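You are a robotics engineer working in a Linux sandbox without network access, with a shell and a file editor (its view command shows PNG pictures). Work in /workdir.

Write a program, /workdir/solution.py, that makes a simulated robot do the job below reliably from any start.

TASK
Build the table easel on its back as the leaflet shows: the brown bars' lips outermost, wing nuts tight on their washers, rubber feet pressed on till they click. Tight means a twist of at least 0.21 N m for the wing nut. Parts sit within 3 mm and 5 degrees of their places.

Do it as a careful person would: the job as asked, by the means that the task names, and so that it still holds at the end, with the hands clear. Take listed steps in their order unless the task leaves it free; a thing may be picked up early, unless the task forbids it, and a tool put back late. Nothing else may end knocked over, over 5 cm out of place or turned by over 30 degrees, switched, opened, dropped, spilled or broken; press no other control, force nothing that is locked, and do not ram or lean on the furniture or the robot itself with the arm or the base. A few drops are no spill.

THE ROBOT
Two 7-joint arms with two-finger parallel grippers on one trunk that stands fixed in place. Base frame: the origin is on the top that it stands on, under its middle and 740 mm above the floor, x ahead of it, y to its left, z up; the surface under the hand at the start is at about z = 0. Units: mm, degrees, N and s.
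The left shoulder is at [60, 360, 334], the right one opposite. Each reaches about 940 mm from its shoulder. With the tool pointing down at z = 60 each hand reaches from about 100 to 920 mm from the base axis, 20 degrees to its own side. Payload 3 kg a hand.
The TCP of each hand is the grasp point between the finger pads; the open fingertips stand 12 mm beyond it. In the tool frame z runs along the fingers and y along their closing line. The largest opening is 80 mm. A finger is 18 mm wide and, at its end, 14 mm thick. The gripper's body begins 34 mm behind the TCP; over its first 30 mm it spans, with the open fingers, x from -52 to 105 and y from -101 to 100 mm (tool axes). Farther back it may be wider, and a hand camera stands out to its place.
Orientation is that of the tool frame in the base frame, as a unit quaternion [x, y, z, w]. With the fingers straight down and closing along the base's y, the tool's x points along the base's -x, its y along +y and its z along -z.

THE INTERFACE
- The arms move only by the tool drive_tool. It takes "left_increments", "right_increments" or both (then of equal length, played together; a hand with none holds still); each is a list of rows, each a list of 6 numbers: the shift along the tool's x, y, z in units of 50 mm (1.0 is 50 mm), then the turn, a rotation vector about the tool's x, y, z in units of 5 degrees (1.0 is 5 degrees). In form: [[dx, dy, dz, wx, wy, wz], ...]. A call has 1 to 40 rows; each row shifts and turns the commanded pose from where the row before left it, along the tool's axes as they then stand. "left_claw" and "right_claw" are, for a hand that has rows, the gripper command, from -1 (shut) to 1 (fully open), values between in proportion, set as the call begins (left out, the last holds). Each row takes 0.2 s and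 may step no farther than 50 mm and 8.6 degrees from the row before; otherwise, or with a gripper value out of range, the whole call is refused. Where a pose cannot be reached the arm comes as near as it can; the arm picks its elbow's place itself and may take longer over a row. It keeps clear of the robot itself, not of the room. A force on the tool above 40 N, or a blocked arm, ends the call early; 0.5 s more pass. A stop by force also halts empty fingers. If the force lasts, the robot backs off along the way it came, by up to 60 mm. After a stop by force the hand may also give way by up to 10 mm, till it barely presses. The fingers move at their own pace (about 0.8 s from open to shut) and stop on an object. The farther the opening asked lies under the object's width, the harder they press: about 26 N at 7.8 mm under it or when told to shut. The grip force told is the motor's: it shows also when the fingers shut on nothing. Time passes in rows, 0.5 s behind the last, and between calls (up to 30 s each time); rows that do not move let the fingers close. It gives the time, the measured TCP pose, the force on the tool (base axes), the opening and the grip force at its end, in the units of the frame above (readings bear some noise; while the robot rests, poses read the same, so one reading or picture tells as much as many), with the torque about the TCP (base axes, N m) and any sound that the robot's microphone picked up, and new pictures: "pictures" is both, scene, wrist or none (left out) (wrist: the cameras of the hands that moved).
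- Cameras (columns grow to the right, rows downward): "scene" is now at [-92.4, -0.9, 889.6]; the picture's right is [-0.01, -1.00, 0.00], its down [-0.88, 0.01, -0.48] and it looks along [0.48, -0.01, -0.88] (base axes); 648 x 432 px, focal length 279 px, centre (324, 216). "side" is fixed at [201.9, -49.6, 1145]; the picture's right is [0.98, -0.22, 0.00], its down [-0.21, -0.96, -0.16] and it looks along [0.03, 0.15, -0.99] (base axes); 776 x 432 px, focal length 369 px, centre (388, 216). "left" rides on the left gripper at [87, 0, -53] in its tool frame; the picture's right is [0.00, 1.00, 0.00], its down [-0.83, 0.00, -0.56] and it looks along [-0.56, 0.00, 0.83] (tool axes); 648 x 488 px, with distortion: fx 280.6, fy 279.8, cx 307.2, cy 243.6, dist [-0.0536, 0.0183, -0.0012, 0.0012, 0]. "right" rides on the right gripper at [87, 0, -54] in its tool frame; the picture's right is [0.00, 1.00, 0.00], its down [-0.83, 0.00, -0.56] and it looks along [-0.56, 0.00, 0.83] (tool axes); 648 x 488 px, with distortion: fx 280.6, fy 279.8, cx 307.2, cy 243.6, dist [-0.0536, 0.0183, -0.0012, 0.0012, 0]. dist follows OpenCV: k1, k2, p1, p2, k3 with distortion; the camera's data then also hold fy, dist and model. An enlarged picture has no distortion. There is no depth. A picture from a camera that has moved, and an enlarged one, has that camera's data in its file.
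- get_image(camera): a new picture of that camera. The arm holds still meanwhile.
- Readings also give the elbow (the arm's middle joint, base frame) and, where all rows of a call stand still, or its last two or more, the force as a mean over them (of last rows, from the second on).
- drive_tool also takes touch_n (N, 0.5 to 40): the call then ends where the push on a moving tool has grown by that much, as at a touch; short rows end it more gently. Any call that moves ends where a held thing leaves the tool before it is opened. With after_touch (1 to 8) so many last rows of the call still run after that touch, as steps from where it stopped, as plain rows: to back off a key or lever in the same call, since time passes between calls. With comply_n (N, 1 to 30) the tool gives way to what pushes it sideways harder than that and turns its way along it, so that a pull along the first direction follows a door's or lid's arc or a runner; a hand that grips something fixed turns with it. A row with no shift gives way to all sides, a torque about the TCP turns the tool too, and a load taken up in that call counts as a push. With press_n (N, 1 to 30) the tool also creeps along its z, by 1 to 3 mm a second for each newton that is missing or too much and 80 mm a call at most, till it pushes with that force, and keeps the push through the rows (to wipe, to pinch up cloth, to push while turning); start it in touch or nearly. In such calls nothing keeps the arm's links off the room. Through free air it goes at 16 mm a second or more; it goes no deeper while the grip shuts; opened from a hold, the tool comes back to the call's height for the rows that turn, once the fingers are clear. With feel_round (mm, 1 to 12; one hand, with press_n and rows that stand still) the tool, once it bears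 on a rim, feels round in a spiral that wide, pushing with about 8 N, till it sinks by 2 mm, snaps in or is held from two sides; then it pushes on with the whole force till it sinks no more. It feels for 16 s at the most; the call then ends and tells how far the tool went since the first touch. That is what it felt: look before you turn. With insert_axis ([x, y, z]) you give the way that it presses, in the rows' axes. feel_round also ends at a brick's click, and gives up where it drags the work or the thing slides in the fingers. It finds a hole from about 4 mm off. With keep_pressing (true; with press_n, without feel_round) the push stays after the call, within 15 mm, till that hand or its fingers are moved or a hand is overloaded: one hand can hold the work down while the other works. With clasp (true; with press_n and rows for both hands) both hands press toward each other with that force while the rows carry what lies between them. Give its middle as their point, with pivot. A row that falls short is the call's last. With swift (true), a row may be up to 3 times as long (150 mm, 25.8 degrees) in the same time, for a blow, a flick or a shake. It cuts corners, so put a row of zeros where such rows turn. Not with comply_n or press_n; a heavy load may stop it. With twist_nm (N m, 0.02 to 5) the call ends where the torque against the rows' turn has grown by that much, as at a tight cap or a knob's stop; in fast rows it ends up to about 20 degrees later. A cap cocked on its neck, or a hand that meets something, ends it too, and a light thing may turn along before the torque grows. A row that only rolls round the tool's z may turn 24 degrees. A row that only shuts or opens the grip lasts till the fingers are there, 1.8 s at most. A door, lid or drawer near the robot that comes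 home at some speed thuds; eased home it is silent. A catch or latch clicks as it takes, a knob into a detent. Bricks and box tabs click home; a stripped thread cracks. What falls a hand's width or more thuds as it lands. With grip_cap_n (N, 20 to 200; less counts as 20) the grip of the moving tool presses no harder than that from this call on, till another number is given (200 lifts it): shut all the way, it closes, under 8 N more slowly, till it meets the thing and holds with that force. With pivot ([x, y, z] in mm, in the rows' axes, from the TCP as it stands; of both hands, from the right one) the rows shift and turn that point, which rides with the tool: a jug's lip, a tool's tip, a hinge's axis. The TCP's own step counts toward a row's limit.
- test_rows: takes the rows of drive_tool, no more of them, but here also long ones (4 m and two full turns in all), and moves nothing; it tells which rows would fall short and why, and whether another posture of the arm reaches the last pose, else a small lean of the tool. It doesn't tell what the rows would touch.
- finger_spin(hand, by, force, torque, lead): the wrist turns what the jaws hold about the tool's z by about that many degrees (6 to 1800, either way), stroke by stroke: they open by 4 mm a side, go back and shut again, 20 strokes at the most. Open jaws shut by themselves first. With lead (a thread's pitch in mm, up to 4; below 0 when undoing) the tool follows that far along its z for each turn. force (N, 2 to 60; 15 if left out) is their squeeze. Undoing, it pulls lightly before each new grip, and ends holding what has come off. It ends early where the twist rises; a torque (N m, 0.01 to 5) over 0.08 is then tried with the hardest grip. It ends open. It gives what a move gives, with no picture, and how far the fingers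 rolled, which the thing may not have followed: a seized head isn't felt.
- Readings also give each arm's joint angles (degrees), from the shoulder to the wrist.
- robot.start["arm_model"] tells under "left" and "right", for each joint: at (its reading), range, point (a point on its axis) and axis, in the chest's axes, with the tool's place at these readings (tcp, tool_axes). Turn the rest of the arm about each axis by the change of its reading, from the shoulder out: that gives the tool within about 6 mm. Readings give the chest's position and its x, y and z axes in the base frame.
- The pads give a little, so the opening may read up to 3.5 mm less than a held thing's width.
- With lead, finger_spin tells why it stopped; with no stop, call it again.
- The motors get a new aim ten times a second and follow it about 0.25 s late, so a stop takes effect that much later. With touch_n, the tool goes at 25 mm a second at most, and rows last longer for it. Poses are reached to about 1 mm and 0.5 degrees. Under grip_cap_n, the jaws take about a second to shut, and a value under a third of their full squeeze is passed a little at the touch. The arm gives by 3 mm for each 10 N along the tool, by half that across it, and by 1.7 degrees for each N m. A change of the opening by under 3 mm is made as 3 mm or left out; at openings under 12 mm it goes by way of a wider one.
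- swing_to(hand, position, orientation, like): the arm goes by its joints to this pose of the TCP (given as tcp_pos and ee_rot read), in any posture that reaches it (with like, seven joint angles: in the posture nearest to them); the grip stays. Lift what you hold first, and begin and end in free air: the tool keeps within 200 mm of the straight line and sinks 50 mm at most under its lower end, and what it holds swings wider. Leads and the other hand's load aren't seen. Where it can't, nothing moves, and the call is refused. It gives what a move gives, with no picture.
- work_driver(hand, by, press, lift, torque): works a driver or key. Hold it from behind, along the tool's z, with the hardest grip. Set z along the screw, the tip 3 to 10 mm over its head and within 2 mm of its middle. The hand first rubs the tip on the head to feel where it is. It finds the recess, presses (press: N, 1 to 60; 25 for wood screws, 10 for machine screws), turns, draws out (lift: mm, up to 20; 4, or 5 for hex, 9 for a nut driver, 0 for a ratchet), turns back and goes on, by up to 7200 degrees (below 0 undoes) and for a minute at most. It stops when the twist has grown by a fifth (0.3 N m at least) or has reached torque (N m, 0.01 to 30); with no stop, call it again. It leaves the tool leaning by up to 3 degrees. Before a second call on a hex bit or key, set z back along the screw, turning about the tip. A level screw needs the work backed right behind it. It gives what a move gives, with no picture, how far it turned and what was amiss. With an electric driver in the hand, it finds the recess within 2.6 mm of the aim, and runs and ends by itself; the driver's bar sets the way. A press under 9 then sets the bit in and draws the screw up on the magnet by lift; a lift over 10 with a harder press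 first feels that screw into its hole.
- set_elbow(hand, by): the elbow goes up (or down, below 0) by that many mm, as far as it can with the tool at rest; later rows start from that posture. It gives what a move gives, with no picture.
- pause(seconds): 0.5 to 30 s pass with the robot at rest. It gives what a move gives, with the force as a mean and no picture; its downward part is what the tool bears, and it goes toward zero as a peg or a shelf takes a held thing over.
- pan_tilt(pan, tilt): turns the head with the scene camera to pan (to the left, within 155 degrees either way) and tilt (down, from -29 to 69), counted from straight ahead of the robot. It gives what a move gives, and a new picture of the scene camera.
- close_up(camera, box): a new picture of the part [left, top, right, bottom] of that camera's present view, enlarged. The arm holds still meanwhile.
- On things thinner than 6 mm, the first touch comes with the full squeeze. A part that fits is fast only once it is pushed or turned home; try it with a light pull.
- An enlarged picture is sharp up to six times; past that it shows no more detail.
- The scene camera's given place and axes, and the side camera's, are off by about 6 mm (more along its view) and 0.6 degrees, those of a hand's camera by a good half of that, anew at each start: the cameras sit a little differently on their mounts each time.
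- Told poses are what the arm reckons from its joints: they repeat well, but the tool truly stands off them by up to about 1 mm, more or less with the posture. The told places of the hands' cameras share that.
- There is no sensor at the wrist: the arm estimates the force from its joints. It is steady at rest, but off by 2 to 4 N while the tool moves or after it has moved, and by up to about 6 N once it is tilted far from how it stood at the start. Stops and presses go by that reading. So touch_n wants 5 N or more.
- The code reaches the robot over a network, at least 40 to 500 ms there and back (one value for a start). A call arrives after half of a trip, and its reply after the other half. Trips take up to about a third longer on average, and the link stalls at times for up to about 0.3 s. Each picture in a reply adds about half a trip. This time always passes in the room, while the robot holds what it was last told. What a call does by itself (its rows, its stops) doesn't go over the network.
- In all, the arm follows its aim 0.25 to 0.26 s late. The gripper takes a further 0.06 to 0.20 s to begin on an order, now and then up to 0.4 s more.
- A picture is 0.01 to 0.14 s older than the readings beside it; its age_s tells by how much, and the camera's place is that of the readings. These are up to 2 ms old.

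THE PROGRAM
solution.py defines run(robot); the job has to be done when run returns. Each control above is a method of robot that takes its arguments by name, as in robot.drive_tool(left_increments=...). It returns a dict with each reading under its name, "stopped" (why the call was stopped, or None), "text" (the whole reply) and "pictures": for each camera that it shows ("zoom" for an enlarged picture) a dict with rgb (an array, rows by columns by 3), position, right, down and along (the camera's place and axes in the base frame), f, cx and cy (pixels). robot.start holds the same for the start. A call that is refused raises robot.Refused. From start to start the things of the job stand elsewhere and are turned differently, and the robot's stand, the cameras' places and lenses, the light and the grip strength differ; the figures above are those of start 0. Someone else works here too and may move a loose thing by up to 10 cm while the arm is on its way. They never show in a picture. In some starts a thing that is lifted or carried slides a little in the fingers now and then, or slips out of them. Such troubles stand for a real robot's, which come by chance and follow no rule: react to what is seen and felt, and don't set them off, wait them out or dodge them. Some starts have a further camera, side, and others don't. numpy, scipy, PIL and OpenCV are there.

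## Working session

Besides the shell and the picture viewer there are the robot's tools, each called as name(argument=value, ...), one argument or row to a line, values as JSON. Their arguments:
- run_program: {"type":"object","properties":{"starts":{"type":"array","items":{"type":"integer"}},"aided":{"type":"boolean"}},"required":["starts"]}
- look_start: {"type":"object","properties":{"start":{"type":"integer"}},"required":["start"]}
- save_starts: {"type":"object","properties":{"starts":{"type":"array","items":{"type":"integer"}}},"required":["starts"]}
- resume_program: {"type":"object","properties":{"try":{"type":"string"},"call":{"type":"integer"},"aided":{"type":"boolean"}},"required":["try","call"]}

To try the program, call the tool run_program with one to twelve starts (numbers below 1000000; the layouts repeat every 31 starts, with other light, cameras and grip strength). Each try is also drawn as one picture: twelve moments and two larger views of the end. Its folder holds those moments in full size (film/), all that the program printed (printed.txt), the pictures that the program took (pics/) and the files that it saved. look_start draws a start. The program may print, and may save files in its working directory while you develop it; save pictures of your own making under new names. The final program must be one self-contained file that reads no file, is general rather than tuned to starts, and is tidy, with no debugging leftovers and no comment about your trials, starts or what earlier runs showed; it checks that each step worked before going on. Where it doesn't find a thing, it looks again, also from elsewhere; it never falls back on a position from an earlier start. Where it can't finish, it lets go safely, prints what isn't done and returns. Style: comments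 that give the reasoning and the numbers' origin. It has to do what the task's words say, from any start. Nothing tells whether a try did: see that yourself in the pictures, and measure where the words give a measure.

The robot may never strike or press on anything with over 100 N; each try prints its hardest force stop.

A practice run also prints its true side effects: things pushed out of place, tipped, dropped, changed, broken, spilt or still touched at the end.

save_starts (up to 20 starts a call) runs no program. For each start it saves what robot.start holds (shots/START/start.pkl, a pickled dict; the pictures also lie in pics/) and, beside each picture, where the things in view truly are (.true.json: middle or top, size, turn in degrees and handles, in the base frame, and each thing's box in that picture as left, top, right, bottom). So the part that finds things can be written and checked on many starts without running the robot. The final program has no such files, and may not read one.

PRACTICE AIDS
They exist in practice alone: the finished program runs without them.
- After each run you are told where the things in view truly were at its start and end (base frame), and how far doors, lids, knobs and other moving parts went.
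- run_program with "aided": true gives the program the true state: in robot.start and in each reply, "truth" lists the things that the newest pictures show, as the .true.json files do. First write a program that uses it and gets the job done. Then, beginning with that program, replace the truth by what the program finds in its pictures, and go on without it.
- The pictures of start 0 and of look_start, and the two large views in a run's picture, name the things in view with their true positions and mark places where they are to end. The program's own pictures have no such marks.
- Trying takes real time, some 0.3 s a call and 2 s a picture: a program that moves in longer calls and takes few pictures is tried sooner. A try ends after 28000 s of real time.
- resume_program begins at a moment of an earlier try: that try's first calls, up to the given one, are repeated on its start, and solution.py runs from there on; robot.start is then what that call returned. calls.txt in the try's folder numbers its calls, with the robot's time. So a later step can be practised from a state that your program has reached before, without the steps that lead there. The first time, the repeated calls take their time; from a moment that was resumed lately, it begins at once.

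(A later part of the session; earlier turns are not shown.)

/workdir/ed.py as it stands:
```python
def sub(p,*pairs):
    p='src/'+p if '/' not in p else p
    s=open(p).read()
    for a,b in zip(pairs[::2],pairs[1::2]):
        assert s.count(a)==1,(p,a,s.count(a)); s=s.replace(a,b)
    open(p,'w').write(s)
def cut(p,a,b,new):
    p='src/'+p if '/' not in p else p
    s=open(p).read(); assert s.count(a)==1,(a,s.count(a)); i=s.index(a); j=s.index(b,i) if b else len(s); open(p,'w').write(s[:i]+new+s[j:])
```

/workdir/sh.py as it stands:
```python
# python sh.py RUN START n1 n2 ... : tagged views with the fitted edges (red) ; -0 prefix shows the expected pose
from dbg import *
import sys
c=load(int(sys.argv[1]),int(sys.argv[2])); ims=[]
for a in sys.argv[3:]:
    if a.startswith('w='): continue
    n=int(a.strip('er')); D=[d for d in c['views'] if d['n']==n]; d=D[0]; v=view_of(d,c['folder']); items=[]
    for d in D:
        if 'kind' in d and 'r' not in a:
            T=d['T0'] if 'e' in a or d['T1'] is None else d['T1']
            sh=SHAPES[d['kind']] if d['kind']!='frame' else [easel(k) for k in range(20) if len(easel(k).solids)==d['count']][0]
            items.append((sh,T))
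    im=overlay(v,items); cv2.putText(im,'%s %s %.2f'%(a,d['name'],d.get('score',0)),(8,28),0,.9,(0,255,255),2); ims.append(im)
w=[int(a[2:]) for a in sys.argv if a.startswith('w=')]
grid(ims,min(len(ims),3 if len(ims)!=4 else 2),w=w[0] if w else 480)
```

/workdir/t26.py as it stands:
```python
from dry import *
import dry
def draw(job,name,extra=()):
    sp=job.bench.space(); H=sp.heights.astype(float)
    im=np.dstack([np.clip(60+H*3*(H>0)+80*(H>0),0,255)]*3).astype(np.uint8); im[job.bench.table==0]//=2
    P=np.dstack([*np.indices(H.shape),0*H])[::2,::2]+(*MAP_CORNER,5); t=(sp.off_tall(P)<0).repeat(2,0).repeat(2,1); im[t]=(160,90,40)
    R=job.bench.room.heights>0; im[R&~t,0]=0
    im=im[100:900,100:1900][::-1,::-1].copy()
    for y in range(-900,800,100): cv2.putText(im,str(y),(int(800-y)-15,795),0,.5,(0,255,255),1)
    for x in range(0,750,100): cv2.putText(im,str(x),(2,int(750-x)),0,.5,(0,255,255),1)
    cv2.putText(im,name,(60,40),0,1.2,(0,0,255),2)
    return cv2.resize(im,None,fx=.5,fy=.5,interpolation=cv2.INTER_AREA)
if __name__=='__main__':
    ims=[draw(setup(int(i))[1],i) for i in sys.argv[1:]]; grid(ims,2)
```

View /workdir/pics/a.png

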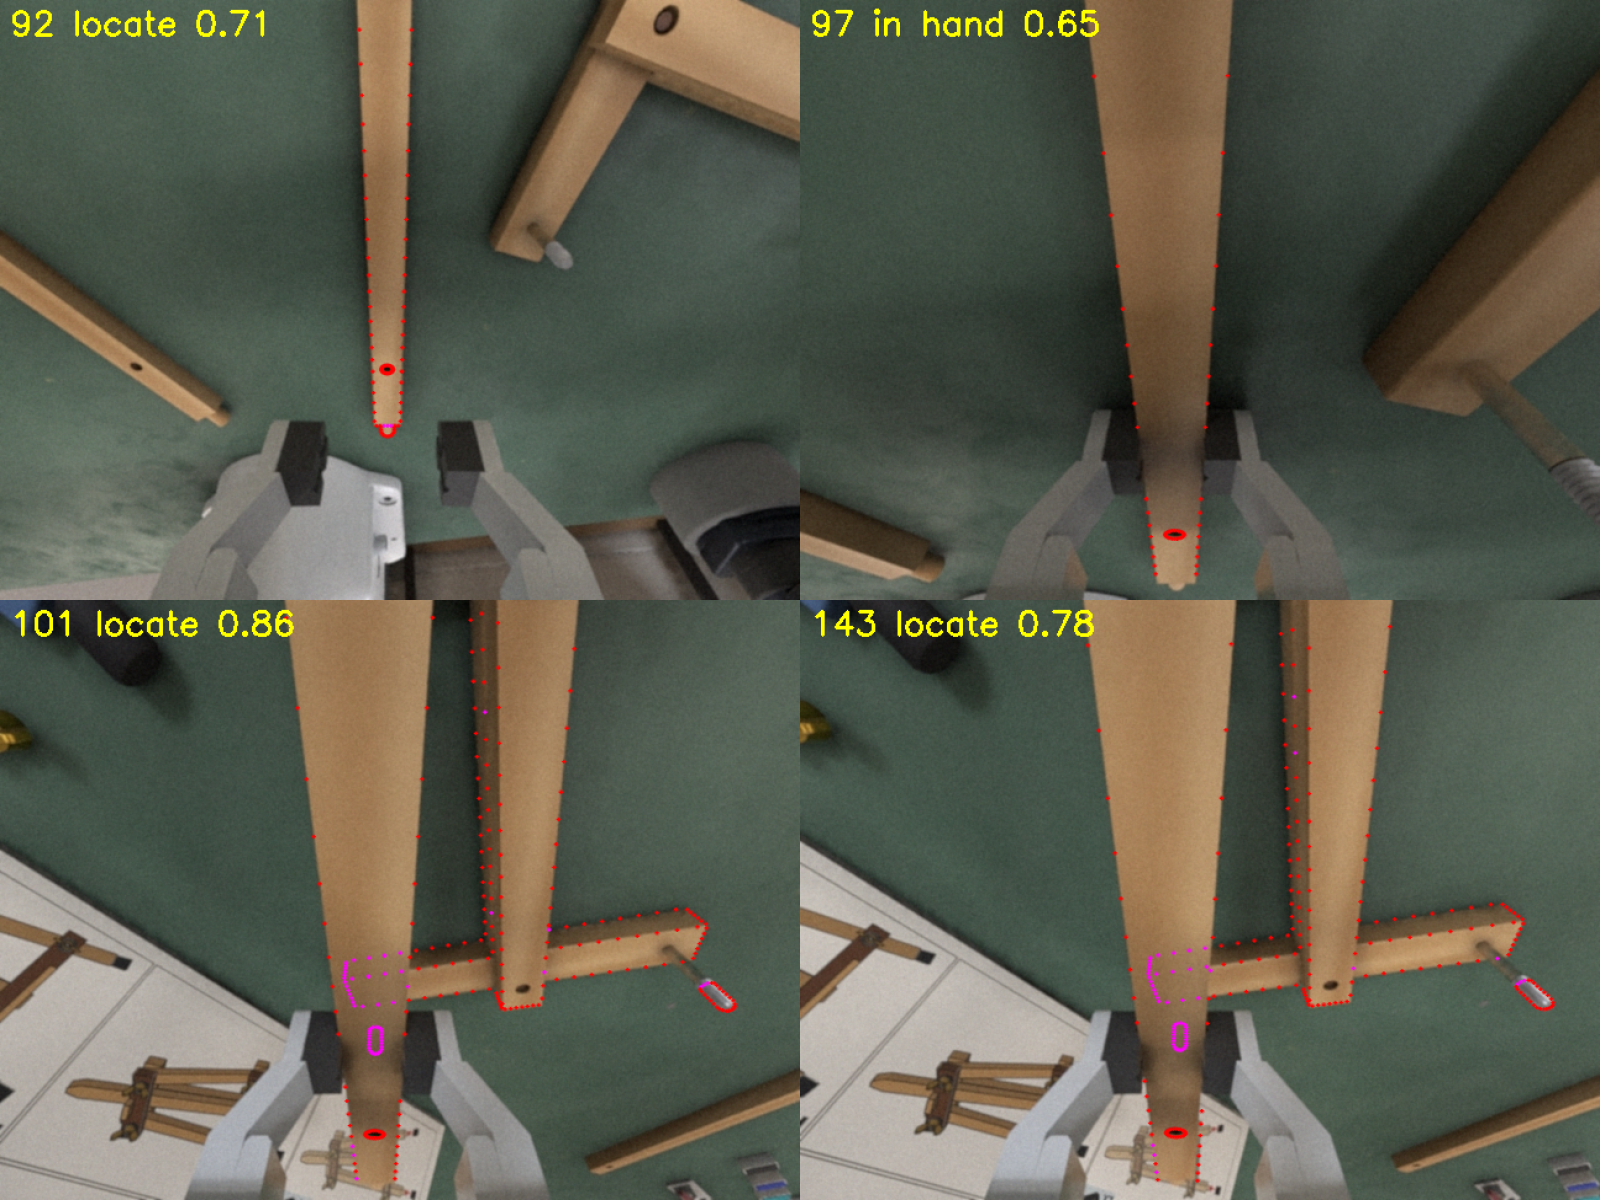

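```bash
cd /workdir; cat dbg.py; ls runs/034_start214/pics | head -5;  ls runs/034_start214/pics | wc -l; grep -c close_up runs/034_start214/spy.txt; head -3 runs/034_start214/calls.txt; grep -c . runs/034_start214/calls.txt; grep -c . runs/034_start214/spy.txt
```

```text
import pickle,glob,json,os,time
exec(''.join(open(f).read() for f in sorted(glob.glob('src/*.py'))))
np.set_printoptions(precision=2,suppress=True,linewidth=200)
def overlay(view,items,k=1,reach=1.0):
    im=cv2.resize(view.rgb.astype(np.uint8)[...,::-1].copy(),None,fx=k,fy=k,interpolation=cv2.INTER_CUBIC)
    for shape,T in items:
        P,found,n,sc,w=find_edges(view,shape,T,reach); P=shape.point[P]
        for p,f,ww in zip(view.project(carry(T,P)),found,w):
            cv2.circle(im,tuple(((p+.5)*k*8-4).astype(int)),8,(0,0,255) if ww>.3 else (255,0,255),-1,cv2.LINE_AA,3)
    return im
def grid(ims,cols,out='pics/a.png',w=None):
    if w: ims=[cv2.resize(i,(w,w*3//4),interpolation=cv2.INTER_AREA) for i in ims]
    ims=list(ims)
    while len(ims)%cols: ims.append(ims[0]*0)
    cv2.imwrite(out,np.vstack([np.hstack(ims[i:i+cols]) for i in range(0,len(ims),cols)]))


LEVEL=1
def note(*a,level=1):
    if level<=LEVEL: print(*a)
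def tag(*a,**k): pass
@lru_cache(None)
def pic_index(folder):
    calls=[l.split() for l in open(folder+'/calls.txt')]; ns=[int(c[0]) for c in calls if c[3]=='close_up']
    return dict(zip(ns,sorted(glob.glob(folder+'/pics/*_zoom.png'),key=lambda f:int(os.path.basename(f).split('_')[0]))))
def pic_of(d,folder):
    return pic_index(folder)[d['n']]
KIND={'frame':'frame','leg':'leg','mast':'mast','ledge':'ledge','bar':'bar','washer':'washer','nut':'nut','foot':'foot','board':'board'}
def true_parts(s):
    import lay
    return [(t['name'].split()[-1],np.array(t['centre']),t['yaw'],t['tilt']) for t in lay.truth(s%31) if t['name'].split()[-1] in KIND]
def view_of(d,folder):
    v=View.__new__(View); v.rgb=cv2.imread(pic_of(d,folder))[...,::-1].astype(np.float32); v.size=np.array(v.rgb.shape[1::-1])
    for k in ('tool','T','opening','mat','f','centre'): setattr(v,k,d[k])
    v.hiders=[carry(v.tool,s) for s in hand_solids(v.opening)]; v.inked=lru_cache(None)(lambda name: v.ink(cv2.GaussianBlur(v.rgb,(0,0),0.8),name)); v.d=d; v.hiders=d.get('hiders',v.hiders); v.known=d.get('known',[]); v.blob=d.get('blob')
    return v
def load(run,s):
    folder='runs/%03d_start%d'%(run,s); c=pickle.load(open(folder+'/views.pkl','rb')); c['folder']=folder; return c
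def old_views(s):
    c=pickle.load(open(f'runs/023_start{s}/cap.pkl','rb')); FX=pickle.load(open('seat023.pkl','rb')); out=[]
    for d in c['survey']:
        T=d['told']; pic=dict(rgb=d['rgb'],f=d['f'][0],cx=d['centre'][0]+.5,cy=d['centre'][1]+.5,right=T[:3,0],down=T[:3,1],along=T[:3,2])
        v=View(pic,d['tool'][:3,3],d['opening'],MOUNT@FX[s,d['hand']],None); v.who=d['hand']; out.append(v)
    for v in out: v.mat=mat_colour([u for u in out if u.who==v.who][-1].rgb)
    return out
000_left.json
000_left.png
000_right.json
000_right.png
000_scene.json
494
243
1 1.4 s drive_tool
2 2.4 s drive_tool
3 5.7 s drive_tool
1011
1074
```

```bash
cd /workdir; python - <<'E'
from ed import *
sub('./dbg.py',"calls=[l.split() for l in open(folder+'/calls.txt')]; ns=[int(c[0]) for c in calls if c[3]=='close_up']","ns=[int(l.split()[0]) for l in open(folder+'/spy.txt') if ' close_up ' in l[:30] and 'REFUSED' not in l]")
E
python sh.py 034 214 546 547 588 589 591 604
```

```text
(no output)
```

View /workdir/pics/a.png

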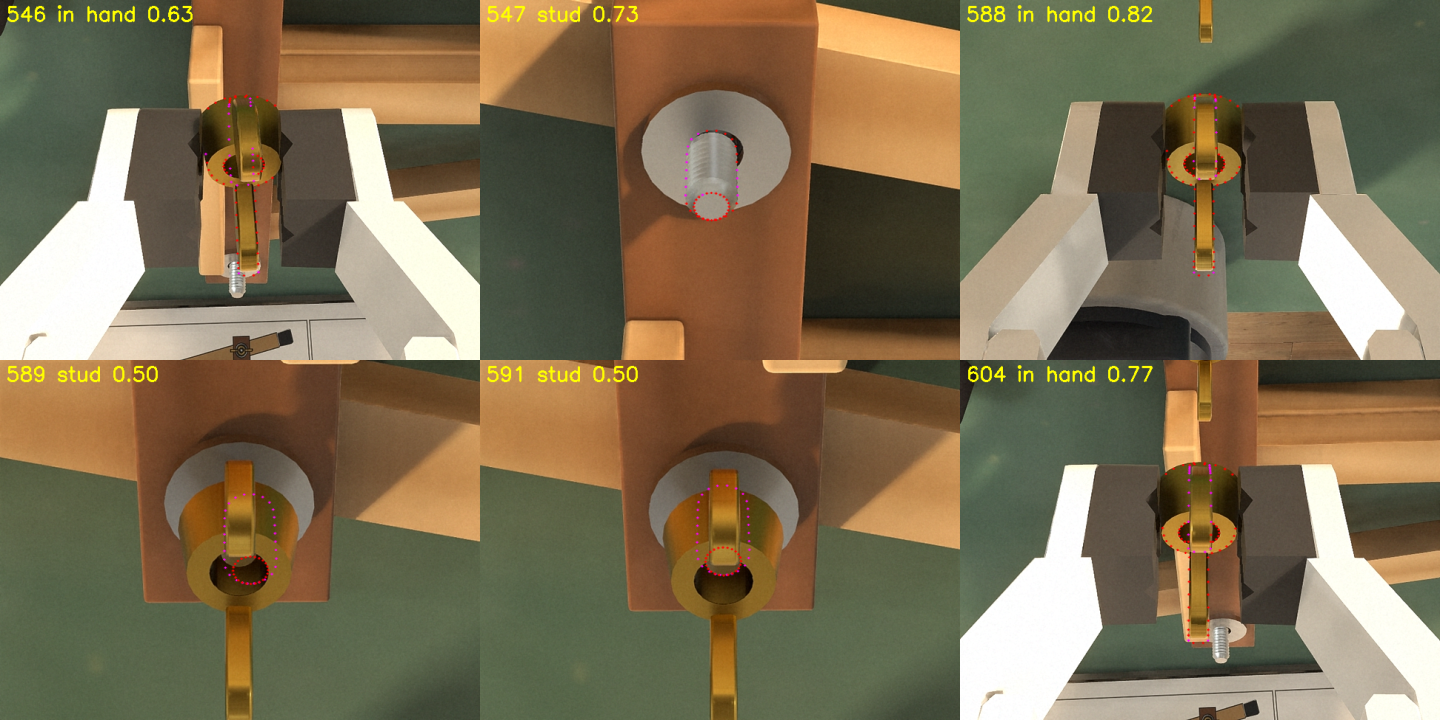

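```bash
cd /workdir; ./lg 034 211 933 1135 170 | grep -v "push \| seen \['\(nut\|washer\|board\)"
```

```text
933 1888 STEP foot 1
933 1888 TROUBLE no foot could be reached
944 1934 seen ['foot'] [382 -267 10] 13 foot 0.94 87 [372.81 -266.34 8.05] -7
945 1934 seen ['foot'] [408 -327 10] 12 foot 0.97 0 [407.3 -326.19 0] 0
945 1934 STEP foot 1
945 1934 move frame right [200 120 0] 119.99 
949 1967 locate frame 0.87 [1.01 0.02 0]
952 1972 grip 21.8 18.5 25.5 [-0.06 -0.36 -0.3]
954 1974 in hand frame [0.58 0.13 -0.08 -0.23 -0.12 -0.14] 0.95
959 1988 set down frame [-0.51 -0.17 2.55]
963 1993 locate frame 0.81 [-0.12 -1 0]
963 1993 fetch foot 1 right [407.3 -326.19 10] costs 1.4 0.1 5.6
975 2011 seen ['foot'] [407 -326 10] 15 foot 0.98 0 [407.43 -325.98 0] 0
978 2016 grip 13.3 12.5 19.5 [-0.56 -0.11 0.37]
982 2026 in hand foot [-0.46 -0.08 -4.14 0.1 2.2 -0] 0.98
982 2026 TROUBLE the foot 1 has slid too far in the fingers
987 2033 set down foot [0.16 -0.17 0.51]
991 2038 seen ['foot'] [197 -100 9] 15 foot 0.97 87 [195.75 -94.86 8.05] -89
991 2038 STEP foot 1
991 2038 move frame right [275 120 0] -90.00 
995 2052 locate frame 0.89 [-0.47 -0.78 0]
998 2058 grip 21.8 18.5 25.5 [-0.19 0.02 0.1]
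1000 2059 in hand frame [0.36 0.31 0.21 0.2 -0.35 -0.38] 0.75
1005 2072 set down frame [-0.43 0.15 -0.36]
1009 2077 locate frame 0.78 [-0.31 -0.08 -0]
1009 2077 fetch foot 1 left [195.88 -104.84 8.57] costs 0.5 0.3 1.3
1019 2101 seen ['foot'] [196 -105 9] 15 foot 0.97 87 [196.13 -94.58 8.05] -89
1022 2106 grip 13.3 12.5 19.5 [0.06 -0.08 -0.05]
1027 2116 in hand foot [-0.03 -0.01 -0.06 -0 0.26 -0] 0.63
1031 2124 locate frame 0.78 [-0.8 -0.16 0]
1034 2129 grip 17.1 15 22 [0.04 0.38 0.15]
1038 2134 peg [-0.5 -0.3 0 0 0 0] 0.99
1044 2144 short 3.09
1054 2156 STEP foot 2
1054 2156 move frame right [200 40 0] -149.99 
1059 2186 locate frame 0.86 [-0.22 -0.73 -0]
1062 2192 grip 21.8 18.5 25.5 [-0.07 0.68 -0.2]
1064 2193 in hand frame [0.57 0.15 -0.12 -0.11 -0.35 -0.27] 0.94
1069 2203 set down frame [0.29 0.74 -0.4]
1073 2208 locate frame 0.90 [0.74 0.88 0]
1073 2208 move foot left [345.32 -21.81 8.05] -6.62 
1078 2242 seen ['foot'] [383 -267 9] 15 foot 0.8 180 [382.19 -267.28 20] 0
1078 2242 TROUBLE the foot had been moved
1080 2245 STEP foot 2
1080 2245 move frame right [200 80 0] 90.0 
1085 2271 locate frame 0.92 [-0.02 -0.18 0]
1088 2277 grip 21.8 18.5 25.5 [-0.4 0.39 -0.6]
1090 2278 in hand frame [-0.94 0.35 -0.24 -0.12 -0.21 -0.28] 0.93
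1095 2291 set down frame [-0.81 -0.53 -0.33]
1099 2296 locate frame 0.89 [-0.74 0.08 0]
1099 2296 move foot right [447.4 -324.72 8.05] 0.0 makeshift 69/54 slack 0
1108 2311 seen ['foot'] [382 -267 10] 15 foot 0.94 87 [374.07 -266.66 8.05] -7
1108 2311 TROUBLE the foot had been moved
1109 2313 STEP foot 2
1109 2313 move frame right [200 40 0] -149.99 
1113 2341 locate frame 0.91 [0.21 0.08 0]
1116 2346 grip 21.5 18.5 25.5 [0.63 -0.65 -0.1]
1118 2348 in hand frame [0.25 0.35 -0.07 0.18 -0.38 -0.15] 0.90
1123 2360 set down frame [-0.17 -0.03 -0.06]
1127 2365 locate frame 0.92 [-0.01 -0.52 0]
1127 2365 move foot left [322.26 -62.9 8.05] -135.00 
1132 2384 seen ['foot'] [384 -268 9] 15 foot 0.8 180 [382.37 -267.32 20] 0
1132 2384 TROUBLE the foot had been moved
1134 2387 STEP foot 2
1134 2387 move frame left [200 80 0] 90.0 
```

```bash
cd /workdir; python sh.py 034 211 944 1078 1108 982 1132 1027; python t26.py 25 2>/dev/null | tail -1; ./lg 034 211 0 60 150 | grep -v "^.* tent" | tail -22
```

```text
14 21 seen ['frame', 'mast', 'leg', 'ledge'] [471 297 10] 76 leg 0.8 0 [493.39 304.73 0] 0
15 21 seen ['frame', 'mast', 'ledge', 'bar'] [459 487 10] 62 mast 0.88 0 [528.26 472.39 0] 0
19 30 seen ['frame', 'ledge', 'bar'] [280 36 10] 70 frame 0.86 0 [266.57 35.24 0] 0
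27 43 seen ['board'] [290 -260 10] 67 board 0.82 0 [289.06 -263.71 0] 0
28 43 seen ['ledge', 'bar'] [520 -325 10] 55 ledge 0.92 0 [518.28 -328 0] 0
29 43 seen ['nut'] [113 2 10] 16 nut 0.85 0 [113.99 0.08 0] 0
30 43 seen ['nut'] [333 -107 10] 16 nut 0.82 0 [332.78 -107.59 0] 0
31 43 seen ['washer'] [240 -345 10] 14 washer 0.68 0 [242.04 -341.63 17] 0
32 43 seen ['washer'] [239 -293 10] 13 washer 0.73 0 [241.18 -289.71 17] 0
33 43 seen ['washer'] [239 -239 10] 13 washer 0.76 0 [240.34 -237.53 17] 0
34 43 seen ['washer'] [238 -187 10] 13 washer 0.76 0 [239.69 -185.46 17] 0
35 43 seen ['nut'] [344 -364 10] 16 nut 0.74 0 [343.43 -360.62 0] 0
36 43 seen ['foot'] [408 -328 10] 13 foot 0.95 0 [407.33 -326.87 0] 0
37 43 seen ['foot'] [357 -260 10] 12 foot 0.96 0 [355.14 -259.17 0] 0
38 43 seen ['foot'] [-2 -19 10] 12 foot 0.47 0 [-14.07 -11.57 0] 0
42 57 seen ['bar'] [222 -451 10] 35 bar 0.93 0 [219.35 -452.03 0] 0
49 67 seen ['nut'] [537 -223 10] 16 nut 0.75 0 [536.28 -223.14 0] 0
49 67 STEP mast
49 67 move frame left [250 80 0] 150.0 
53 85 locate frame 0.92 [-0.56 -0.56 0]
56 91 grip 21.8 18.5 25.5 [-0.11 -0.18 -0.5]
58 92 in hand frame [-0.06 0.12 0.13 0.05 -0.26 -0.08] 1.00
```

View /workdir/pics/a.png

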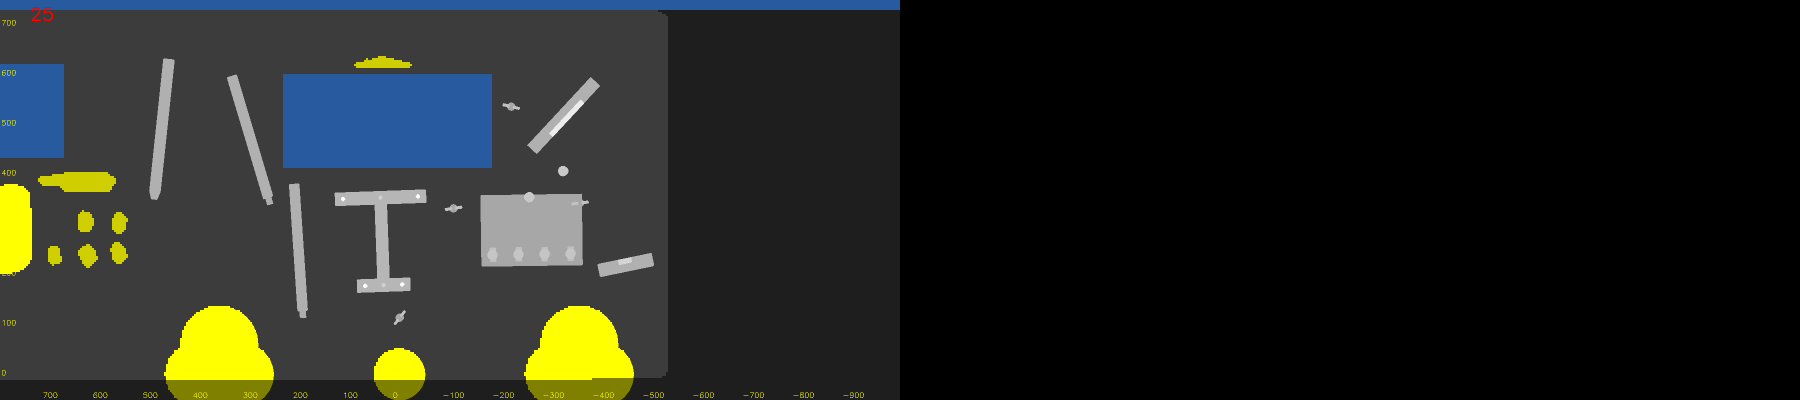

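```bash
cd /workdir; python sh.py 034 211 27 37 944 1078 1108 982
```

```text
(no output)
```

View /workdir/pics/a.png

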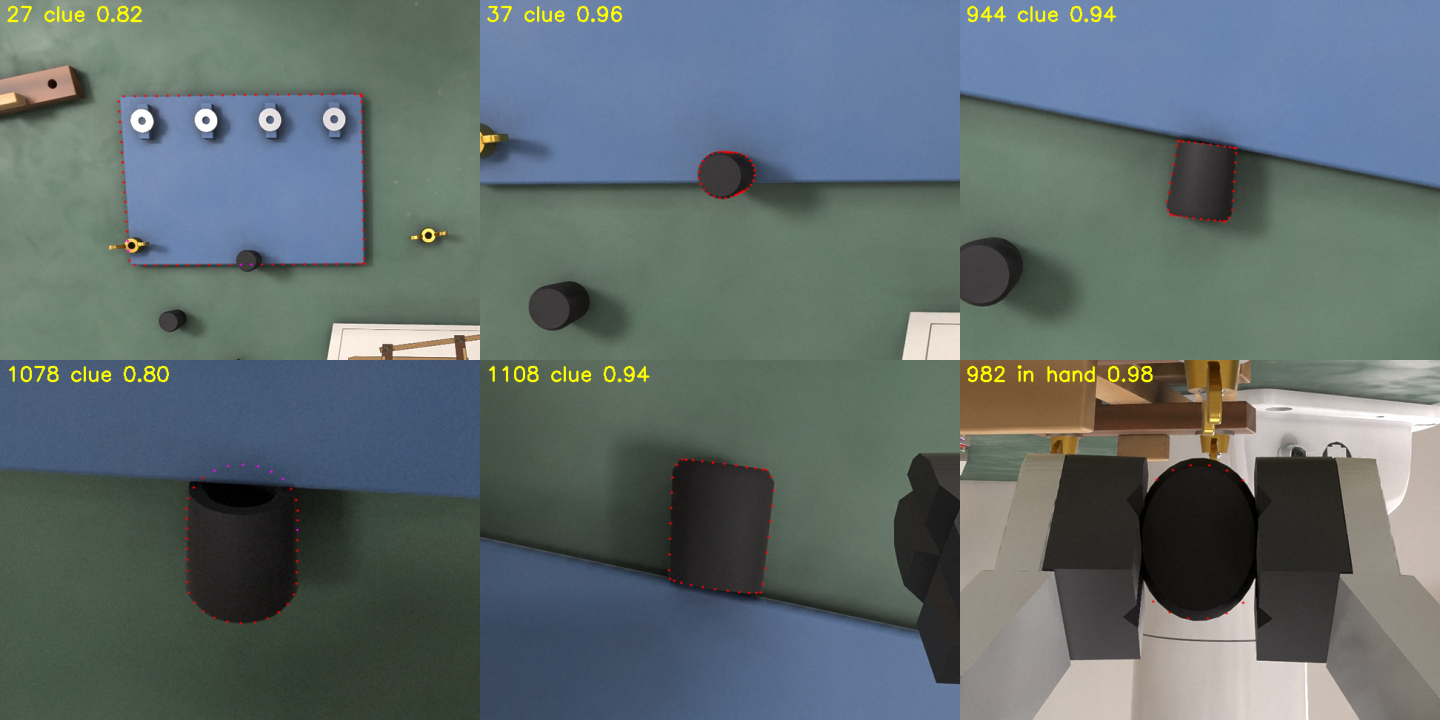

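```bash
cd /workdir; ./lg 034 205 955 1075 150 | grep -v "push \|grip\|in hand fr\|locate fr"; ./lg 034 205 649 668 150; ./lg 034 205 222 228;  ./lg 034 211 725 730; python sh.py 034 205 654e 667e 227e 888e; cp pics/a.png pics/b.png; python sh.py 034 211 729e 740e
```

```text
955 2015 STEP foot 1
955 2015 move frame right [300 120 0] -90.00 
973 2057 set down frame [-0.01 0.51 -0.48]
977 2062 move frame right [300 120 0] -59.99 
991 2107 set down frame [-0.06 -0.06 -0.24]
995 2112 move frame right [300 120 0] -90.00 
1009 2159 set down frame [-0.4 0.14 -0.79]
1013 2164 move frame right [300 120 0] -59.99 
1027 2210 set down frame [0.19 0.28 -0.66]
1031 2215 move frame right [300 120 0] -90.00 
1045 2262 set down frame [-0.45 0.72 -0.53]
1049 2267 move frame right [300 120 0] -59.99 
1063 2313 set down frame [-0.11 0.38 -0.5]
1067 2318 TROUBLE no foot could be reached
1072 2326 seen ['board'] [248 -175 10] 68 board 0.97 0 [247.73 -174.74 0] 0
1073 2326 seen ['foot'] [268 -72 10] 13 foot 0.97 0 [267.76 -72.67 9] 0
1073 2326 STEP foot 1
1073 2326 move frame right [400 320 0] 59.99 
649 1346 on stud nut 3 [-0.92 0.15 0.47 0 0 -0.2] 0.86
649 1346 STEP tightening nut 3
654 1360 locate frame 0.55 [0.23 0.5 0]
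654 1360 TROUBLE the frame was not where it had been
660 1369 seen ['frame'] [296 120 10] 102 frame 0.79 0 [297.36 120.5 0] 0
662 1369 seen ['foot'] [319 68 10] 15 foot 0.47 87 [329.7 54.39 8.05] 178
663 1369 STEP tightening nut 3
667 1381 locate frame 0.51 [2.03 0.39 0]
667 1381 TROUBLE the frame was not where it had been
223 424 in hand ledge [-0.6 -0.1 0.21 0.49 -0.52 0.11] 0.96
227 431 in hand ledge [0.12 0.1 0.1 0.43 -0.1 -0.07] 0.98
227 431 locate frame 0.53 [-0.98 -0.12 -0]
227 431 seen ['frame'] [305 89 25] 15 frame 0.43 0 [312.4 98.87 0] 0
227 431 TROUBLE the frame was not where it had been
725 1446 on stud nut 3 [0.53 -0.11 0.58 0 0 -0.58] 0.83
725 1446 STEP tightening nut 3
729 1452 locate frame 0.56 [1.23 1.26 0]
729 1452 TROUBLE the frame was not where it had been
```

View /workdir/pics/b.png

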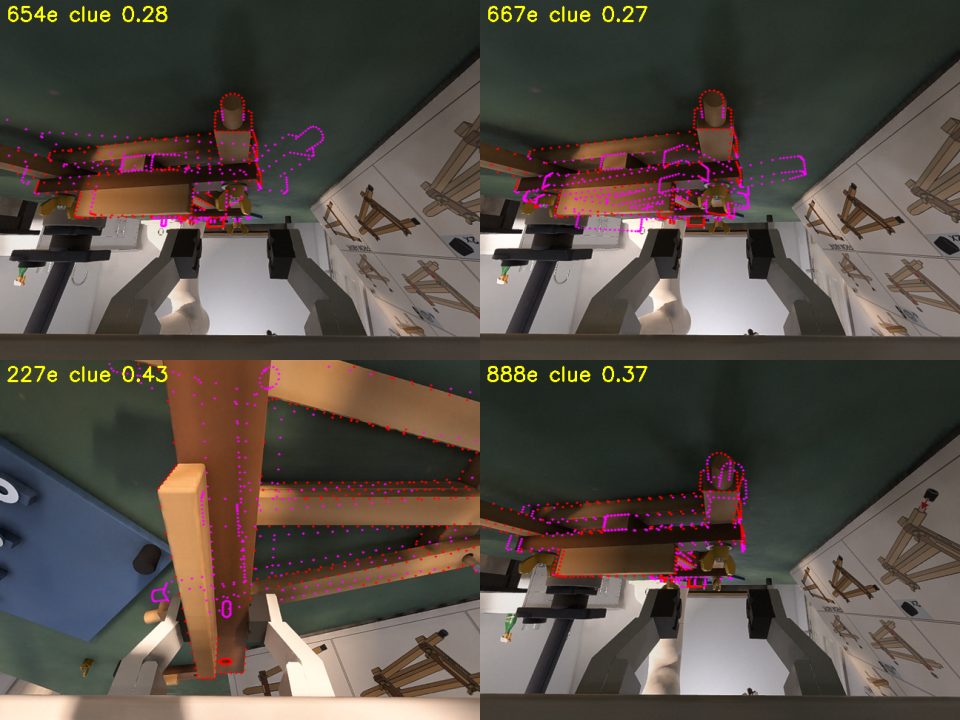

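```bash
cd /workdir; for s in 196 201 187; do echo == $s; grep -E "STEP|TROUBLE|RESULT|move " runs/034*$s*/log.txt | cut -c1-90 | sed 's/  */ /g; s/STEP //; s/TROUBLE/!!/; s/tightening nut/T/' | awk '{$2=""; printf "%s | ", $0} END {print ""}' | sed 's/  */ /g' | cut -c1-2600; done
```

```text
== 196
56 mast | 56 move frame right [275. 40. 0.] -149.99999999999997 | 126 !! the mast would not go over its pins | 136 !! the left arm fell short or met something | 151 mast | 177 first leg | 213 second leg | 252 ledge | 280 top bar | 302 washer 1 | 324 washer 2 | 345 washer 3 | 368 washer 4 | 372 !! the washer was not where it had been | 393 washer 4 | 419 nut 1 | 441 T 1 | 502 nut 2 | 502 move frame left [300. 0. 0.] -59.99999999999999 | 547 T 2 | 610 nut 3 | 610 move nut right [ 414.4 -259.44 0. ] 90.0 makeshift 70/54 slack 0 | 618 !! the fingers did not close on the part as they should | 635 nut 3 | 665 T 3 | 734 nut 4 | 734 move nut right [ 403.07 -305.74 0. ] 90.0 makeshift 70/54 slack 0 | 747 !! the right arm fell short or met something | 749 nut 4 | 749 move nut right [ 423.68 -239.8 0. ] 90.0 makeshift 70/54 slack 0 | 750 !! the right arm fell short or met something | 751 nut 4 | 751 move nut right [ 412.02 -263.14 0. ] 90.0 makeshift 70/54 slack 0 | 752 !! the right arm fell short or met something | 753 nut 4 | 753 move nut right [ 401.85 -322.84 0. ] 45.0 makeshift 22/54 slack 12 | 761 !! the right arm fell short or met something | 761 nut 4 | 761 move frame left [275. 40. 0.] -90.00000000000001 | 785 move nut right [ 208.17 -182.07 0. ] 90.0 makeshift 69/54 slack 12 | 786 !! the right arm fell short or met something | 786 nut 4 | 786 move nut right [ 194.28 -237.33 0. ] 45.0 makeshift 70/54 slack 0 | 787 !! the right arm fell short or met something | 787 nut 4 | 787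 move nut right [ 384.62 -150.24 0. ] 45.0 makeshift 69/54 slack 8 | 788 !! the right arm fell short or met something | 788 nut 4 | 788 move nut right [ 217.56 -152.57 0. ] -135.0 makeshift 70/54 slack 8 | 789 !! the right arm fell short or met something | 791 RESULT 15 19 the right arm fell short or met something | 
== 201
42 mast | 69 first leg | 93 second leg | 93 move frame right [225. 120. 0.] -30.00000000000003 | 137 ledge | 137 move frame right [250. 160. 0.] 90.0 | 186 top bar | 260 washer 1 | 260 move frame right [ 450. -240. 0.] -120.00000000000001 | 313 washer 2 | 338 washer 3 | 367 washer 4 | 392 nut 1 | 416 T 1 | 476 nut 2 | 499 T 2 | 559 nut 3 | 559 move frame right [275. 80. 0.] -149.99999999999997 | 603 T 3 | 660 nut 4 | 660 move nut right [396.84 -4.33 0. ] -135.0 makeshift 70/54 slack 8 | 672 !! the fingers did not close on the part as they should | 685 nut 4 | 685 move nut left [410.79 -82.93 0. ] 0.0 makeshift 70/36 slack 12 | 702 !! the left arm fell short or met something | 704 nut 4 | 704 move nut left [414.55 -99.78 0. ] 0.0 makeshift 70/36 slack 16 | 705 !! the left arm fell short or met something | 706 nut 4 | 706 move nut left [405.76 -77.18 0. ] 90.0 makeshift 12/-36 slack 16 | 712 !! the left arm found no way | 712 nut 4 | 712 move frame left [275. 80. 0.] 180.0 | 732 move nut left [207.36 -27.17 0. ] 45.0 makeshift 12/-36 slack 16 | 735 !! the left arm found no way | 735 nut 4 | 735 move nut left [420.68 -96.57 0. ] 45.0 makeshift 70/36 slack 16 | 746 !! the left arm fell short or met something | 748 nut 4 | 748 move nut left [421.48 -86.19 0. ] 45.0 makeshift 70/36 slack 16 | 754 !! the left arm fell short or met something | 756 nut 4 | 756 move nut left [412.56 -79.73 0. ] -135.0 makeshift 70/36 slack 16 | 762 !! the left arm fell short or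 met something | 771 RESULT 15 19 the left arm fell short or met something | 
== 187
49 mast | 49 move frame left [325. 160. 0.] 180.0 | 89 first leg | 118 second leg | 143 ledge | 143 move ledge right [ 336.82 -154.11 0. ] 90.0 makeshift 24/36 slack 0 | 200 top bar | 225 washer 1 | 264 washer 2 | 306 washer 3 | 320 !! the washer was not where it had been | 334 washer 3 | 361 washer 4 | 390 nut 1 | 399 !! the nut lies otherwise than it seemed | 399 nut 1 | 423 T 1 | 480 nut 2 | 511 T 2 | 572 nut 3 | 572 move nut right [ 386.68 -103.33 0. ] 45.0 makeshift 32/20 slack 0 | 619 T 3 | 676 nut 4 | 676 move nut right [ 396.63 -183.01 0. ] 45.0 makeshift 29/-20 slack 0 | 731 T 4 | 803 foot 1 | 803 move frame right [300. 80. 0.] -149.99999999999997 | 877 foot 2 | 877 move frame left [250. 0. 0.] 180.0 | 919 !! the foot 2 has slid too far in the fingers | 928 foot 2 | 939 !! the foot 2 has slid too far in the fingers | 948 foot 2 | 996 RESULT 19 19 None | 
```

```bash
cd /workdir; ./lg 034 196 610 620; ./lg 034 196 734 750; ./sp 034 196 735 753 330; ./lg 034 201 660 703; ./sp 034 201 662 673 300;  ./sp 034 201 696 705 330
```

```text
610 1122 STEP nut 3
610 1122 move nut right [414.4 -259.44 0] 90.0 makeshift 70/54 slack 0
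615 1136 seen ['nut'] [169 -398 9] 15 nut 0.74 0 [168.44 -398.29 -0] 0
618 1142 grip 0.0 2 73.5 [-0.15 -0.85 0.87]
618 1142 TROUBLE the fingers did not close on the part as they should
734 1393 STEP nut 4
734 1393 move nut right [403.07 -305.74 0] 90.0 makeshift 70/54 slack 0
745 1415 seen ['nut'] [169 -396 9] 15 nut 0.7 0 [168.04 -396.61 -0] 0
747 1419 TROUBLE the right arm fell short or met something
749 1422 STEP nut 4
749 1422 move nut right [423.68 -239.8 0] 90.0 makeshift 70/54 slack 0
750 1425 TROUBLE the right arm fell short or met something
735 1401.5 {left: 21x} | l p[329.6,590.9,398.8] F[0.3,1,-0.2] M[-0.27,-0.24,-0.02] o18.9 q[-137,62,123,127,-34,110,44] 
736 1402.5 {right: 1x} | r p[171.8,78.9,99.5] F[-0.6,0.6,0.3] M[-0.01,-0.23,0.03] o31.2 q[115,14,-36,146,20,24,112] 
737 1404.5 swing_to {hand: right,position: [292.78,-37.64,114.07],orientation: [0.39,0.92,-0.06,-0.06],like: [81.89,4.12,-28,151.23,12.44,33.6,88.77]} | r p[293.4,-38.1,114.2] F[-0.6,1.6,0.1] M[-0.18,-0.15,0.08] o31.2 q[82,4,-28,151,13,34,88] 
738 1406.4 swing_to {hand: right,position: [355.27,-182.91,137.15],orientation: [0.34,0.93,-0.06,-0.11],like: [48.38,-5.67,-19.6,156.66,4.48,42.89,65.24]} | r p[355.6,-183.3,137.7] F[0,1.6,0.2] M[-0.21,-0.21,0.08] o31.2 q[46,-6,-17,157,5,43,65] 
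739 1408.2 swing_to {hand: right,position: [350.3,-336.95,159.44],orientation: [0.29,0.94,-0.06,-0.15],like: [14.87,-15.45,-11.19,162.09,-3.49,52.19,41.71]} | r p[350.5,-336.8,159.8] F[0.8,1.3,1.3] M[-0.13,-0.12,0.19] o31.2 q[16,-16,-12,162,-4,52,42] 
740 1409.7 swing_to {hand: right,position: [267.91,-388.5,116.94],orientation: [0.11,0.94,-0.1,-0.3],like: [0.69,-8.53,-2.96,166.03,-9.69,58.57,18.86]} | r p[267.8,-388.3,116.7] F[2,-0.6,0.5] M[0.13,-0.03,-0.1] o31.2 q[0,-8,-3,166,-10,58,19] 
741 1411.3 swing_to {hand: right,position: [175.88,-418.57,99.54],orientation: [-0.08,0.89,-0.04,-0.45],like: [-14.23,-1.56,6.08,170.05,-15.78,64.94,-4.18]} | r p[175.5,-419.1,99.5] F[2.9,-0.4,0.6] M[0.18,-0.09,-0.11] o31.2 q[-2,-2,-6,170,-16,65,-4] 
742 1412.3 {right: 1x} | r p[176.5,-418.8,76.9] F[1.9,-0.4,1.8] M[0.03,-0.12,-0.09] o31.2 q[-2,5,-6,169,-17,60,-3] 
743 1413.6 {right_claw: 0.98,right: 1x} | r p[178,-421.1,77] F[5.5,-11.3,0.6] M[-0.13,-0.15,-0.17] o78.0 q[-2,5,-7,169,-17,60,-3] 
744 1415.0 pause {seconds: 0.6} 
745 1415.0 close_up {camera: right,box: [268,289,431,412]} | r pNone FNone MNone oNone q[] 
746 1416.8 {right_claw: 0.98,right: 1x} | r p[178.9,-422,58.5] F[5.8,-12,11.9] M[0.61,0.04,-0.28] o78.0 q[-3,10,-7,167,-17,56,-4] 
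747 1418.9 {touch_n: 7,right: 8x} | r p[178.8,-423.1,36.9] F[3.3,-8.7,-1.6] M[0.01,-0.12,0.01] o78.3 q[-3,16,-7,166,-18,52,-3]  / stops so far: 1 / stopped in row 7 (right hand): the arm was blocked (hand on the robots body); 
748 1419.9 {right_claw: 1,right: 1x} | r p[178.8,-423.1,37.1] F[3.4,-8.8,-1.2] M[0.03,-0.11,0] o78.3 q[-3,16,-7,166,-18,52,-2]  / stops so far: 1
749 1421.9 {right: 6x} | r p[180.6,-421.8,80.1] F[2,-1.6,-0.1] M[0.14,-0.05,-0.15] o79.5 q[-2,4,-6,169,-17,61,-3]  / stops so far: 2 / stopped in row 6 (right hand): the arm was blocked (hand on the robots body); 
750 1424.6 {right: 1x} | r p[180.6,-421.8,80.2] F[1.9,-1.5,-0.1] M[0.15,-0.05,-0.15] o79.5 q[-2,4,-6,169,-17,61,-4] right hand out of reach,approached as far as the arm can: row 1 (row 1: the arm would meet the robots body; short by 5.0 mm and 0.0 degrees) /  / stops so far: 2
751 1426.6 {right: 1x} | r p[180.2,-421.6,89.5] F[2.3,-2.5,-2] M[0.05,-0.03,-0.24] o79.2 q[30,2,-39,169,-16,62,-5]  / stops so far: 2
752 1429.2 {right: 1x} | r p[180.5,-421.7,89.7] F[2.2,-2.3,-0.5] M[0.14,0.04,-0.25] o79.2 q[30,2,-39,169,-16,62,-5] right hand out of reach,approached as far as the arm can: row 1 (row 1: the arm would meet the robots body; short by 13.0 mm and 0.0 degrees) /  / stops so far: 2
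753 1430.2 {right: 1x} | r p[180.5,-421.8,89.6] F[2.2,-2.2,-0.8] M[0.12,0.03,-0.24] o79.2 q[30,2,-39,169,-16,62,-5]  / stops so far: 2
660 1147 STEP nut 4
660 1147 move nut right [396.84 -4.33 0] -135.0 makeshift 70/54 slack 8
669 1164 seen ['nut'] [30 -238 9] 15 nut 0.79 0 [28.8 -238.96 -0] 0
672 1169 grip 0.0 2 73.5 [0.17 -0.59 -0.03]
672 1169 TROUBLE the fingers did not close on the part as they should
679 1179 seen ['frame'] [285 46 10] 98 frame 0.78 0 [277.22 79.68 0] 0
684 1184 seen ['nut'] [23 -239 10] 17 nut 0.88 0 [24.25 -237.68 0] 0
685 1184 STEP nut 4
685 1184 move nut left [410.79 -82.93 0] 0.0 makeshift 70/36 slack 12
700 1212 seen ['nut'] [24 -238 9] 15 nut 0.85 0 [24.11 -238.28 -0] 0
702 1216 TROUBLE the left arm fell short or met something
662 1155.4 {right: 1x} | r p[214.6,7.2,99.2] F[-1,-1,0.3] M[0.09,-0.03,-0.08] o18.8 q[143,16,-68,154,39,24,23] 
663 1157.3 swing_to {hand: right,position: [152.01,-104.29,86.71],orientation: [-0.25,0.93,-0.14,-0.23],like: [105.81,2.78,-39.58,159.15,15.61,48.86,22.4]} | r p[152,-104.1,87.1] F[0.4,0.6,1.5] M[0,0.07,0.03] o18.8 q[108,3,-42,159,16,49,22] 
664 1159.0 swing_to {hand: right,position: [90.74,-167.86,74.1],orientation: [-0.44,0.82,-0.23,-0.28],like: [88.72,4.02,-12.08,163.66,8.85,54.75,12.35]} | r p[90.7,-167.5,73.9] F[1.6,1.7,2.1] M[-0.04,0.13,0.14] o18.8 q[87,4,-10,164,9,55,12] 
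665 1160.5 swing_to {hand: right,position: [54.38,-236.72,77.34],orientation: [-0.59,0.66,-0.3,-0.34],like: [69.44,5.33,17.54,168.02,2.11,60.81,2.3]} | r p[54.8,-236.8,77.8] F[0.6,0.8,3.8] M[0.45,0.06,0.01] o18.8 q[70,5,17,168,2,61,2] 
666 1161.3 {right: 1x} | r p[54.8,-236.6,77.7] F[0.6,0.8,3.8] M[0.44,0.06,0.01] o18.8 q[70,5,17,168,2,61,2] 
667 1162.8 {right_claw: 0.98,right: 1x} | r p[54.7,-236.6,77.7] F[0.9,0.1,3.4] M[0.45,0.1,0.02] o78.7 q[70,5,17,168,2,61,2] 
668 1164.0 pause {seconds: 0.6} 
669 1164.0 close_up {camera: right,box: [269,284,421,399]} | r pNone FNone MNone oNone q[] 
670 1165.4 {right_claw: 0.98,right: 1x} | r p[52.4,-237.5,55.4] F[1.4,-0.1,3.5] M[0.36,0.11,0.09] o78.7 q[70,11,16,167,0,56,4] 
671 1167.6 {touch_n: 7,right: 8x} | r p[53.3,-237.7,25.3] F[1.2,0,3.5] M[0.37,0.18,0.02] o78.7 q[71,20,14,165,-4,50,6] 
672 1169.1 {right_claw: -1,right: 1x} | r p[53.3,-237.7,25.3] F[0.4,0,3.9] M[0.39,0.07,0.04] o0.0 q[71,20,14,165,-4,50,6] 
673 1170.1 {right_claw: -0.8,right: 1x} | r p[53.3,-237.7,25.3] F[0.3,0,4] M[0.41,0.08,0.02] o8.1 q[71,20,14,165,-4,50,6] 
696 1208.7 swing_to {hand: left,position: [-3.44,-227.98,99.64],orientation: [-0.55,0.77,-0.18,-0.25],like: [27.94,55.33,59.27,123.35,-115.82,20.86,-116.16]} | l p[-3.2,-228.4,99.9] F[0.4,0,-1.6] M[0.06,0.2,-0.26] o31.4 q[30,53,58,123,-116,19,-114] 
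697 1209.5 {left: 1x} | l p[-3.9,-228.2,68.2] F[-1,-1.8,1.1] M[0.17,-0.05,-0.13] o31.4 q[31,58,56,121,-122,20,-111] 
698 1211.2 {left_claw: 0.98,left: 1x} | l p[-3.7,-228,68.2] F[-0.4,-1.8,0.7] M[0.3,0.07,-0.1] o79.0 q[31,58,55,121,-122,20,-111] 
699 1212.4 pause {seconds: 0.6} 
700 1212.4 close_up {camera: left,box: [173,267,340,393]} | l pNone FNone MNone oNone q[] 
701 1213.8 {left_claw: 0.98,left: 1x} | l p[-3.4,-228.1,46.1] F[-1.6,-0.8,-1.2] M[-0.05,-0.05,-0.14] o79.0 q[32,61,54,119,-126,21,-110] 
702 1216.0 {touch_n: 7,left: 8x} | l p[-3.4,-228.8,22] F[-0.3,-0.5,0.4] M[0.28,0.16,-0.02] o79.0 q[33,65,53,117,-129,22,-109] left hand out of reach,approached as far as the arm can: row 8 (row 8: the arm would meet the robots body; short by 4.0 mm and 0.0 degrees) / 
703 1216.8 {left_claw: 1,left: 1x} | l p[-3.4,-228.8,22.1] F[-0.4,-0.6,0.4] M[0.28,0.16,-0.01] o79.0 q[33,65,53,117,-129,22,-109] 
704 1218.8 {left: 7x} | l p[-3.5,-228.4,89.3] F[-0.3,0.8,-1] M[0.06,0.04,-0.22] o79.0 q[30,55,57,122,-118,19,-113] 
705 1221.0 {left: 2x} | l p[-3.5,-228.7,80.1] F[-0.6,-1.3,0.3] M[0.22,0.2,-0.04] o79.0 q[31,56,56,122,-120,20,-113] left hand out of reach,approached as far as the arm can: row 1 (row 1: the arm would meet the robots body; short by 4.0 mm and 0.0 degrees) / 
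```

```bash
cd /workdir; ls runs/034_start196/film | head -20; python - <<'E'
import cv2,glob,numpy as np
a=[cv2.imread(f) for f in ['shots/10/pics/000_scene.png','shots/15/pics/000_scene.png'] ]
b=[cv2.imread(f) for f in sorted(glob.glob('runs/034_start196/film/*'))[-2:]]
print([x.shape for x in a+b])
cv2.imwrite('pics/a.png',np.hstack([cv2.resize(x,(900,600)) for x in (a[0],b[-1])]))
E
```

```text
00_0s.png
01_50s.png
02_98s.png
03_165s.png
04_262s.png
05_360s.png
06_552s.png
07_725s.png
08_896s.png
09_1104s.png
10_1290s.png
11_1511s.png
[(432, 648, 3), (432, 648, 3), (400, 640, 3), (400, 640, 3)]
```

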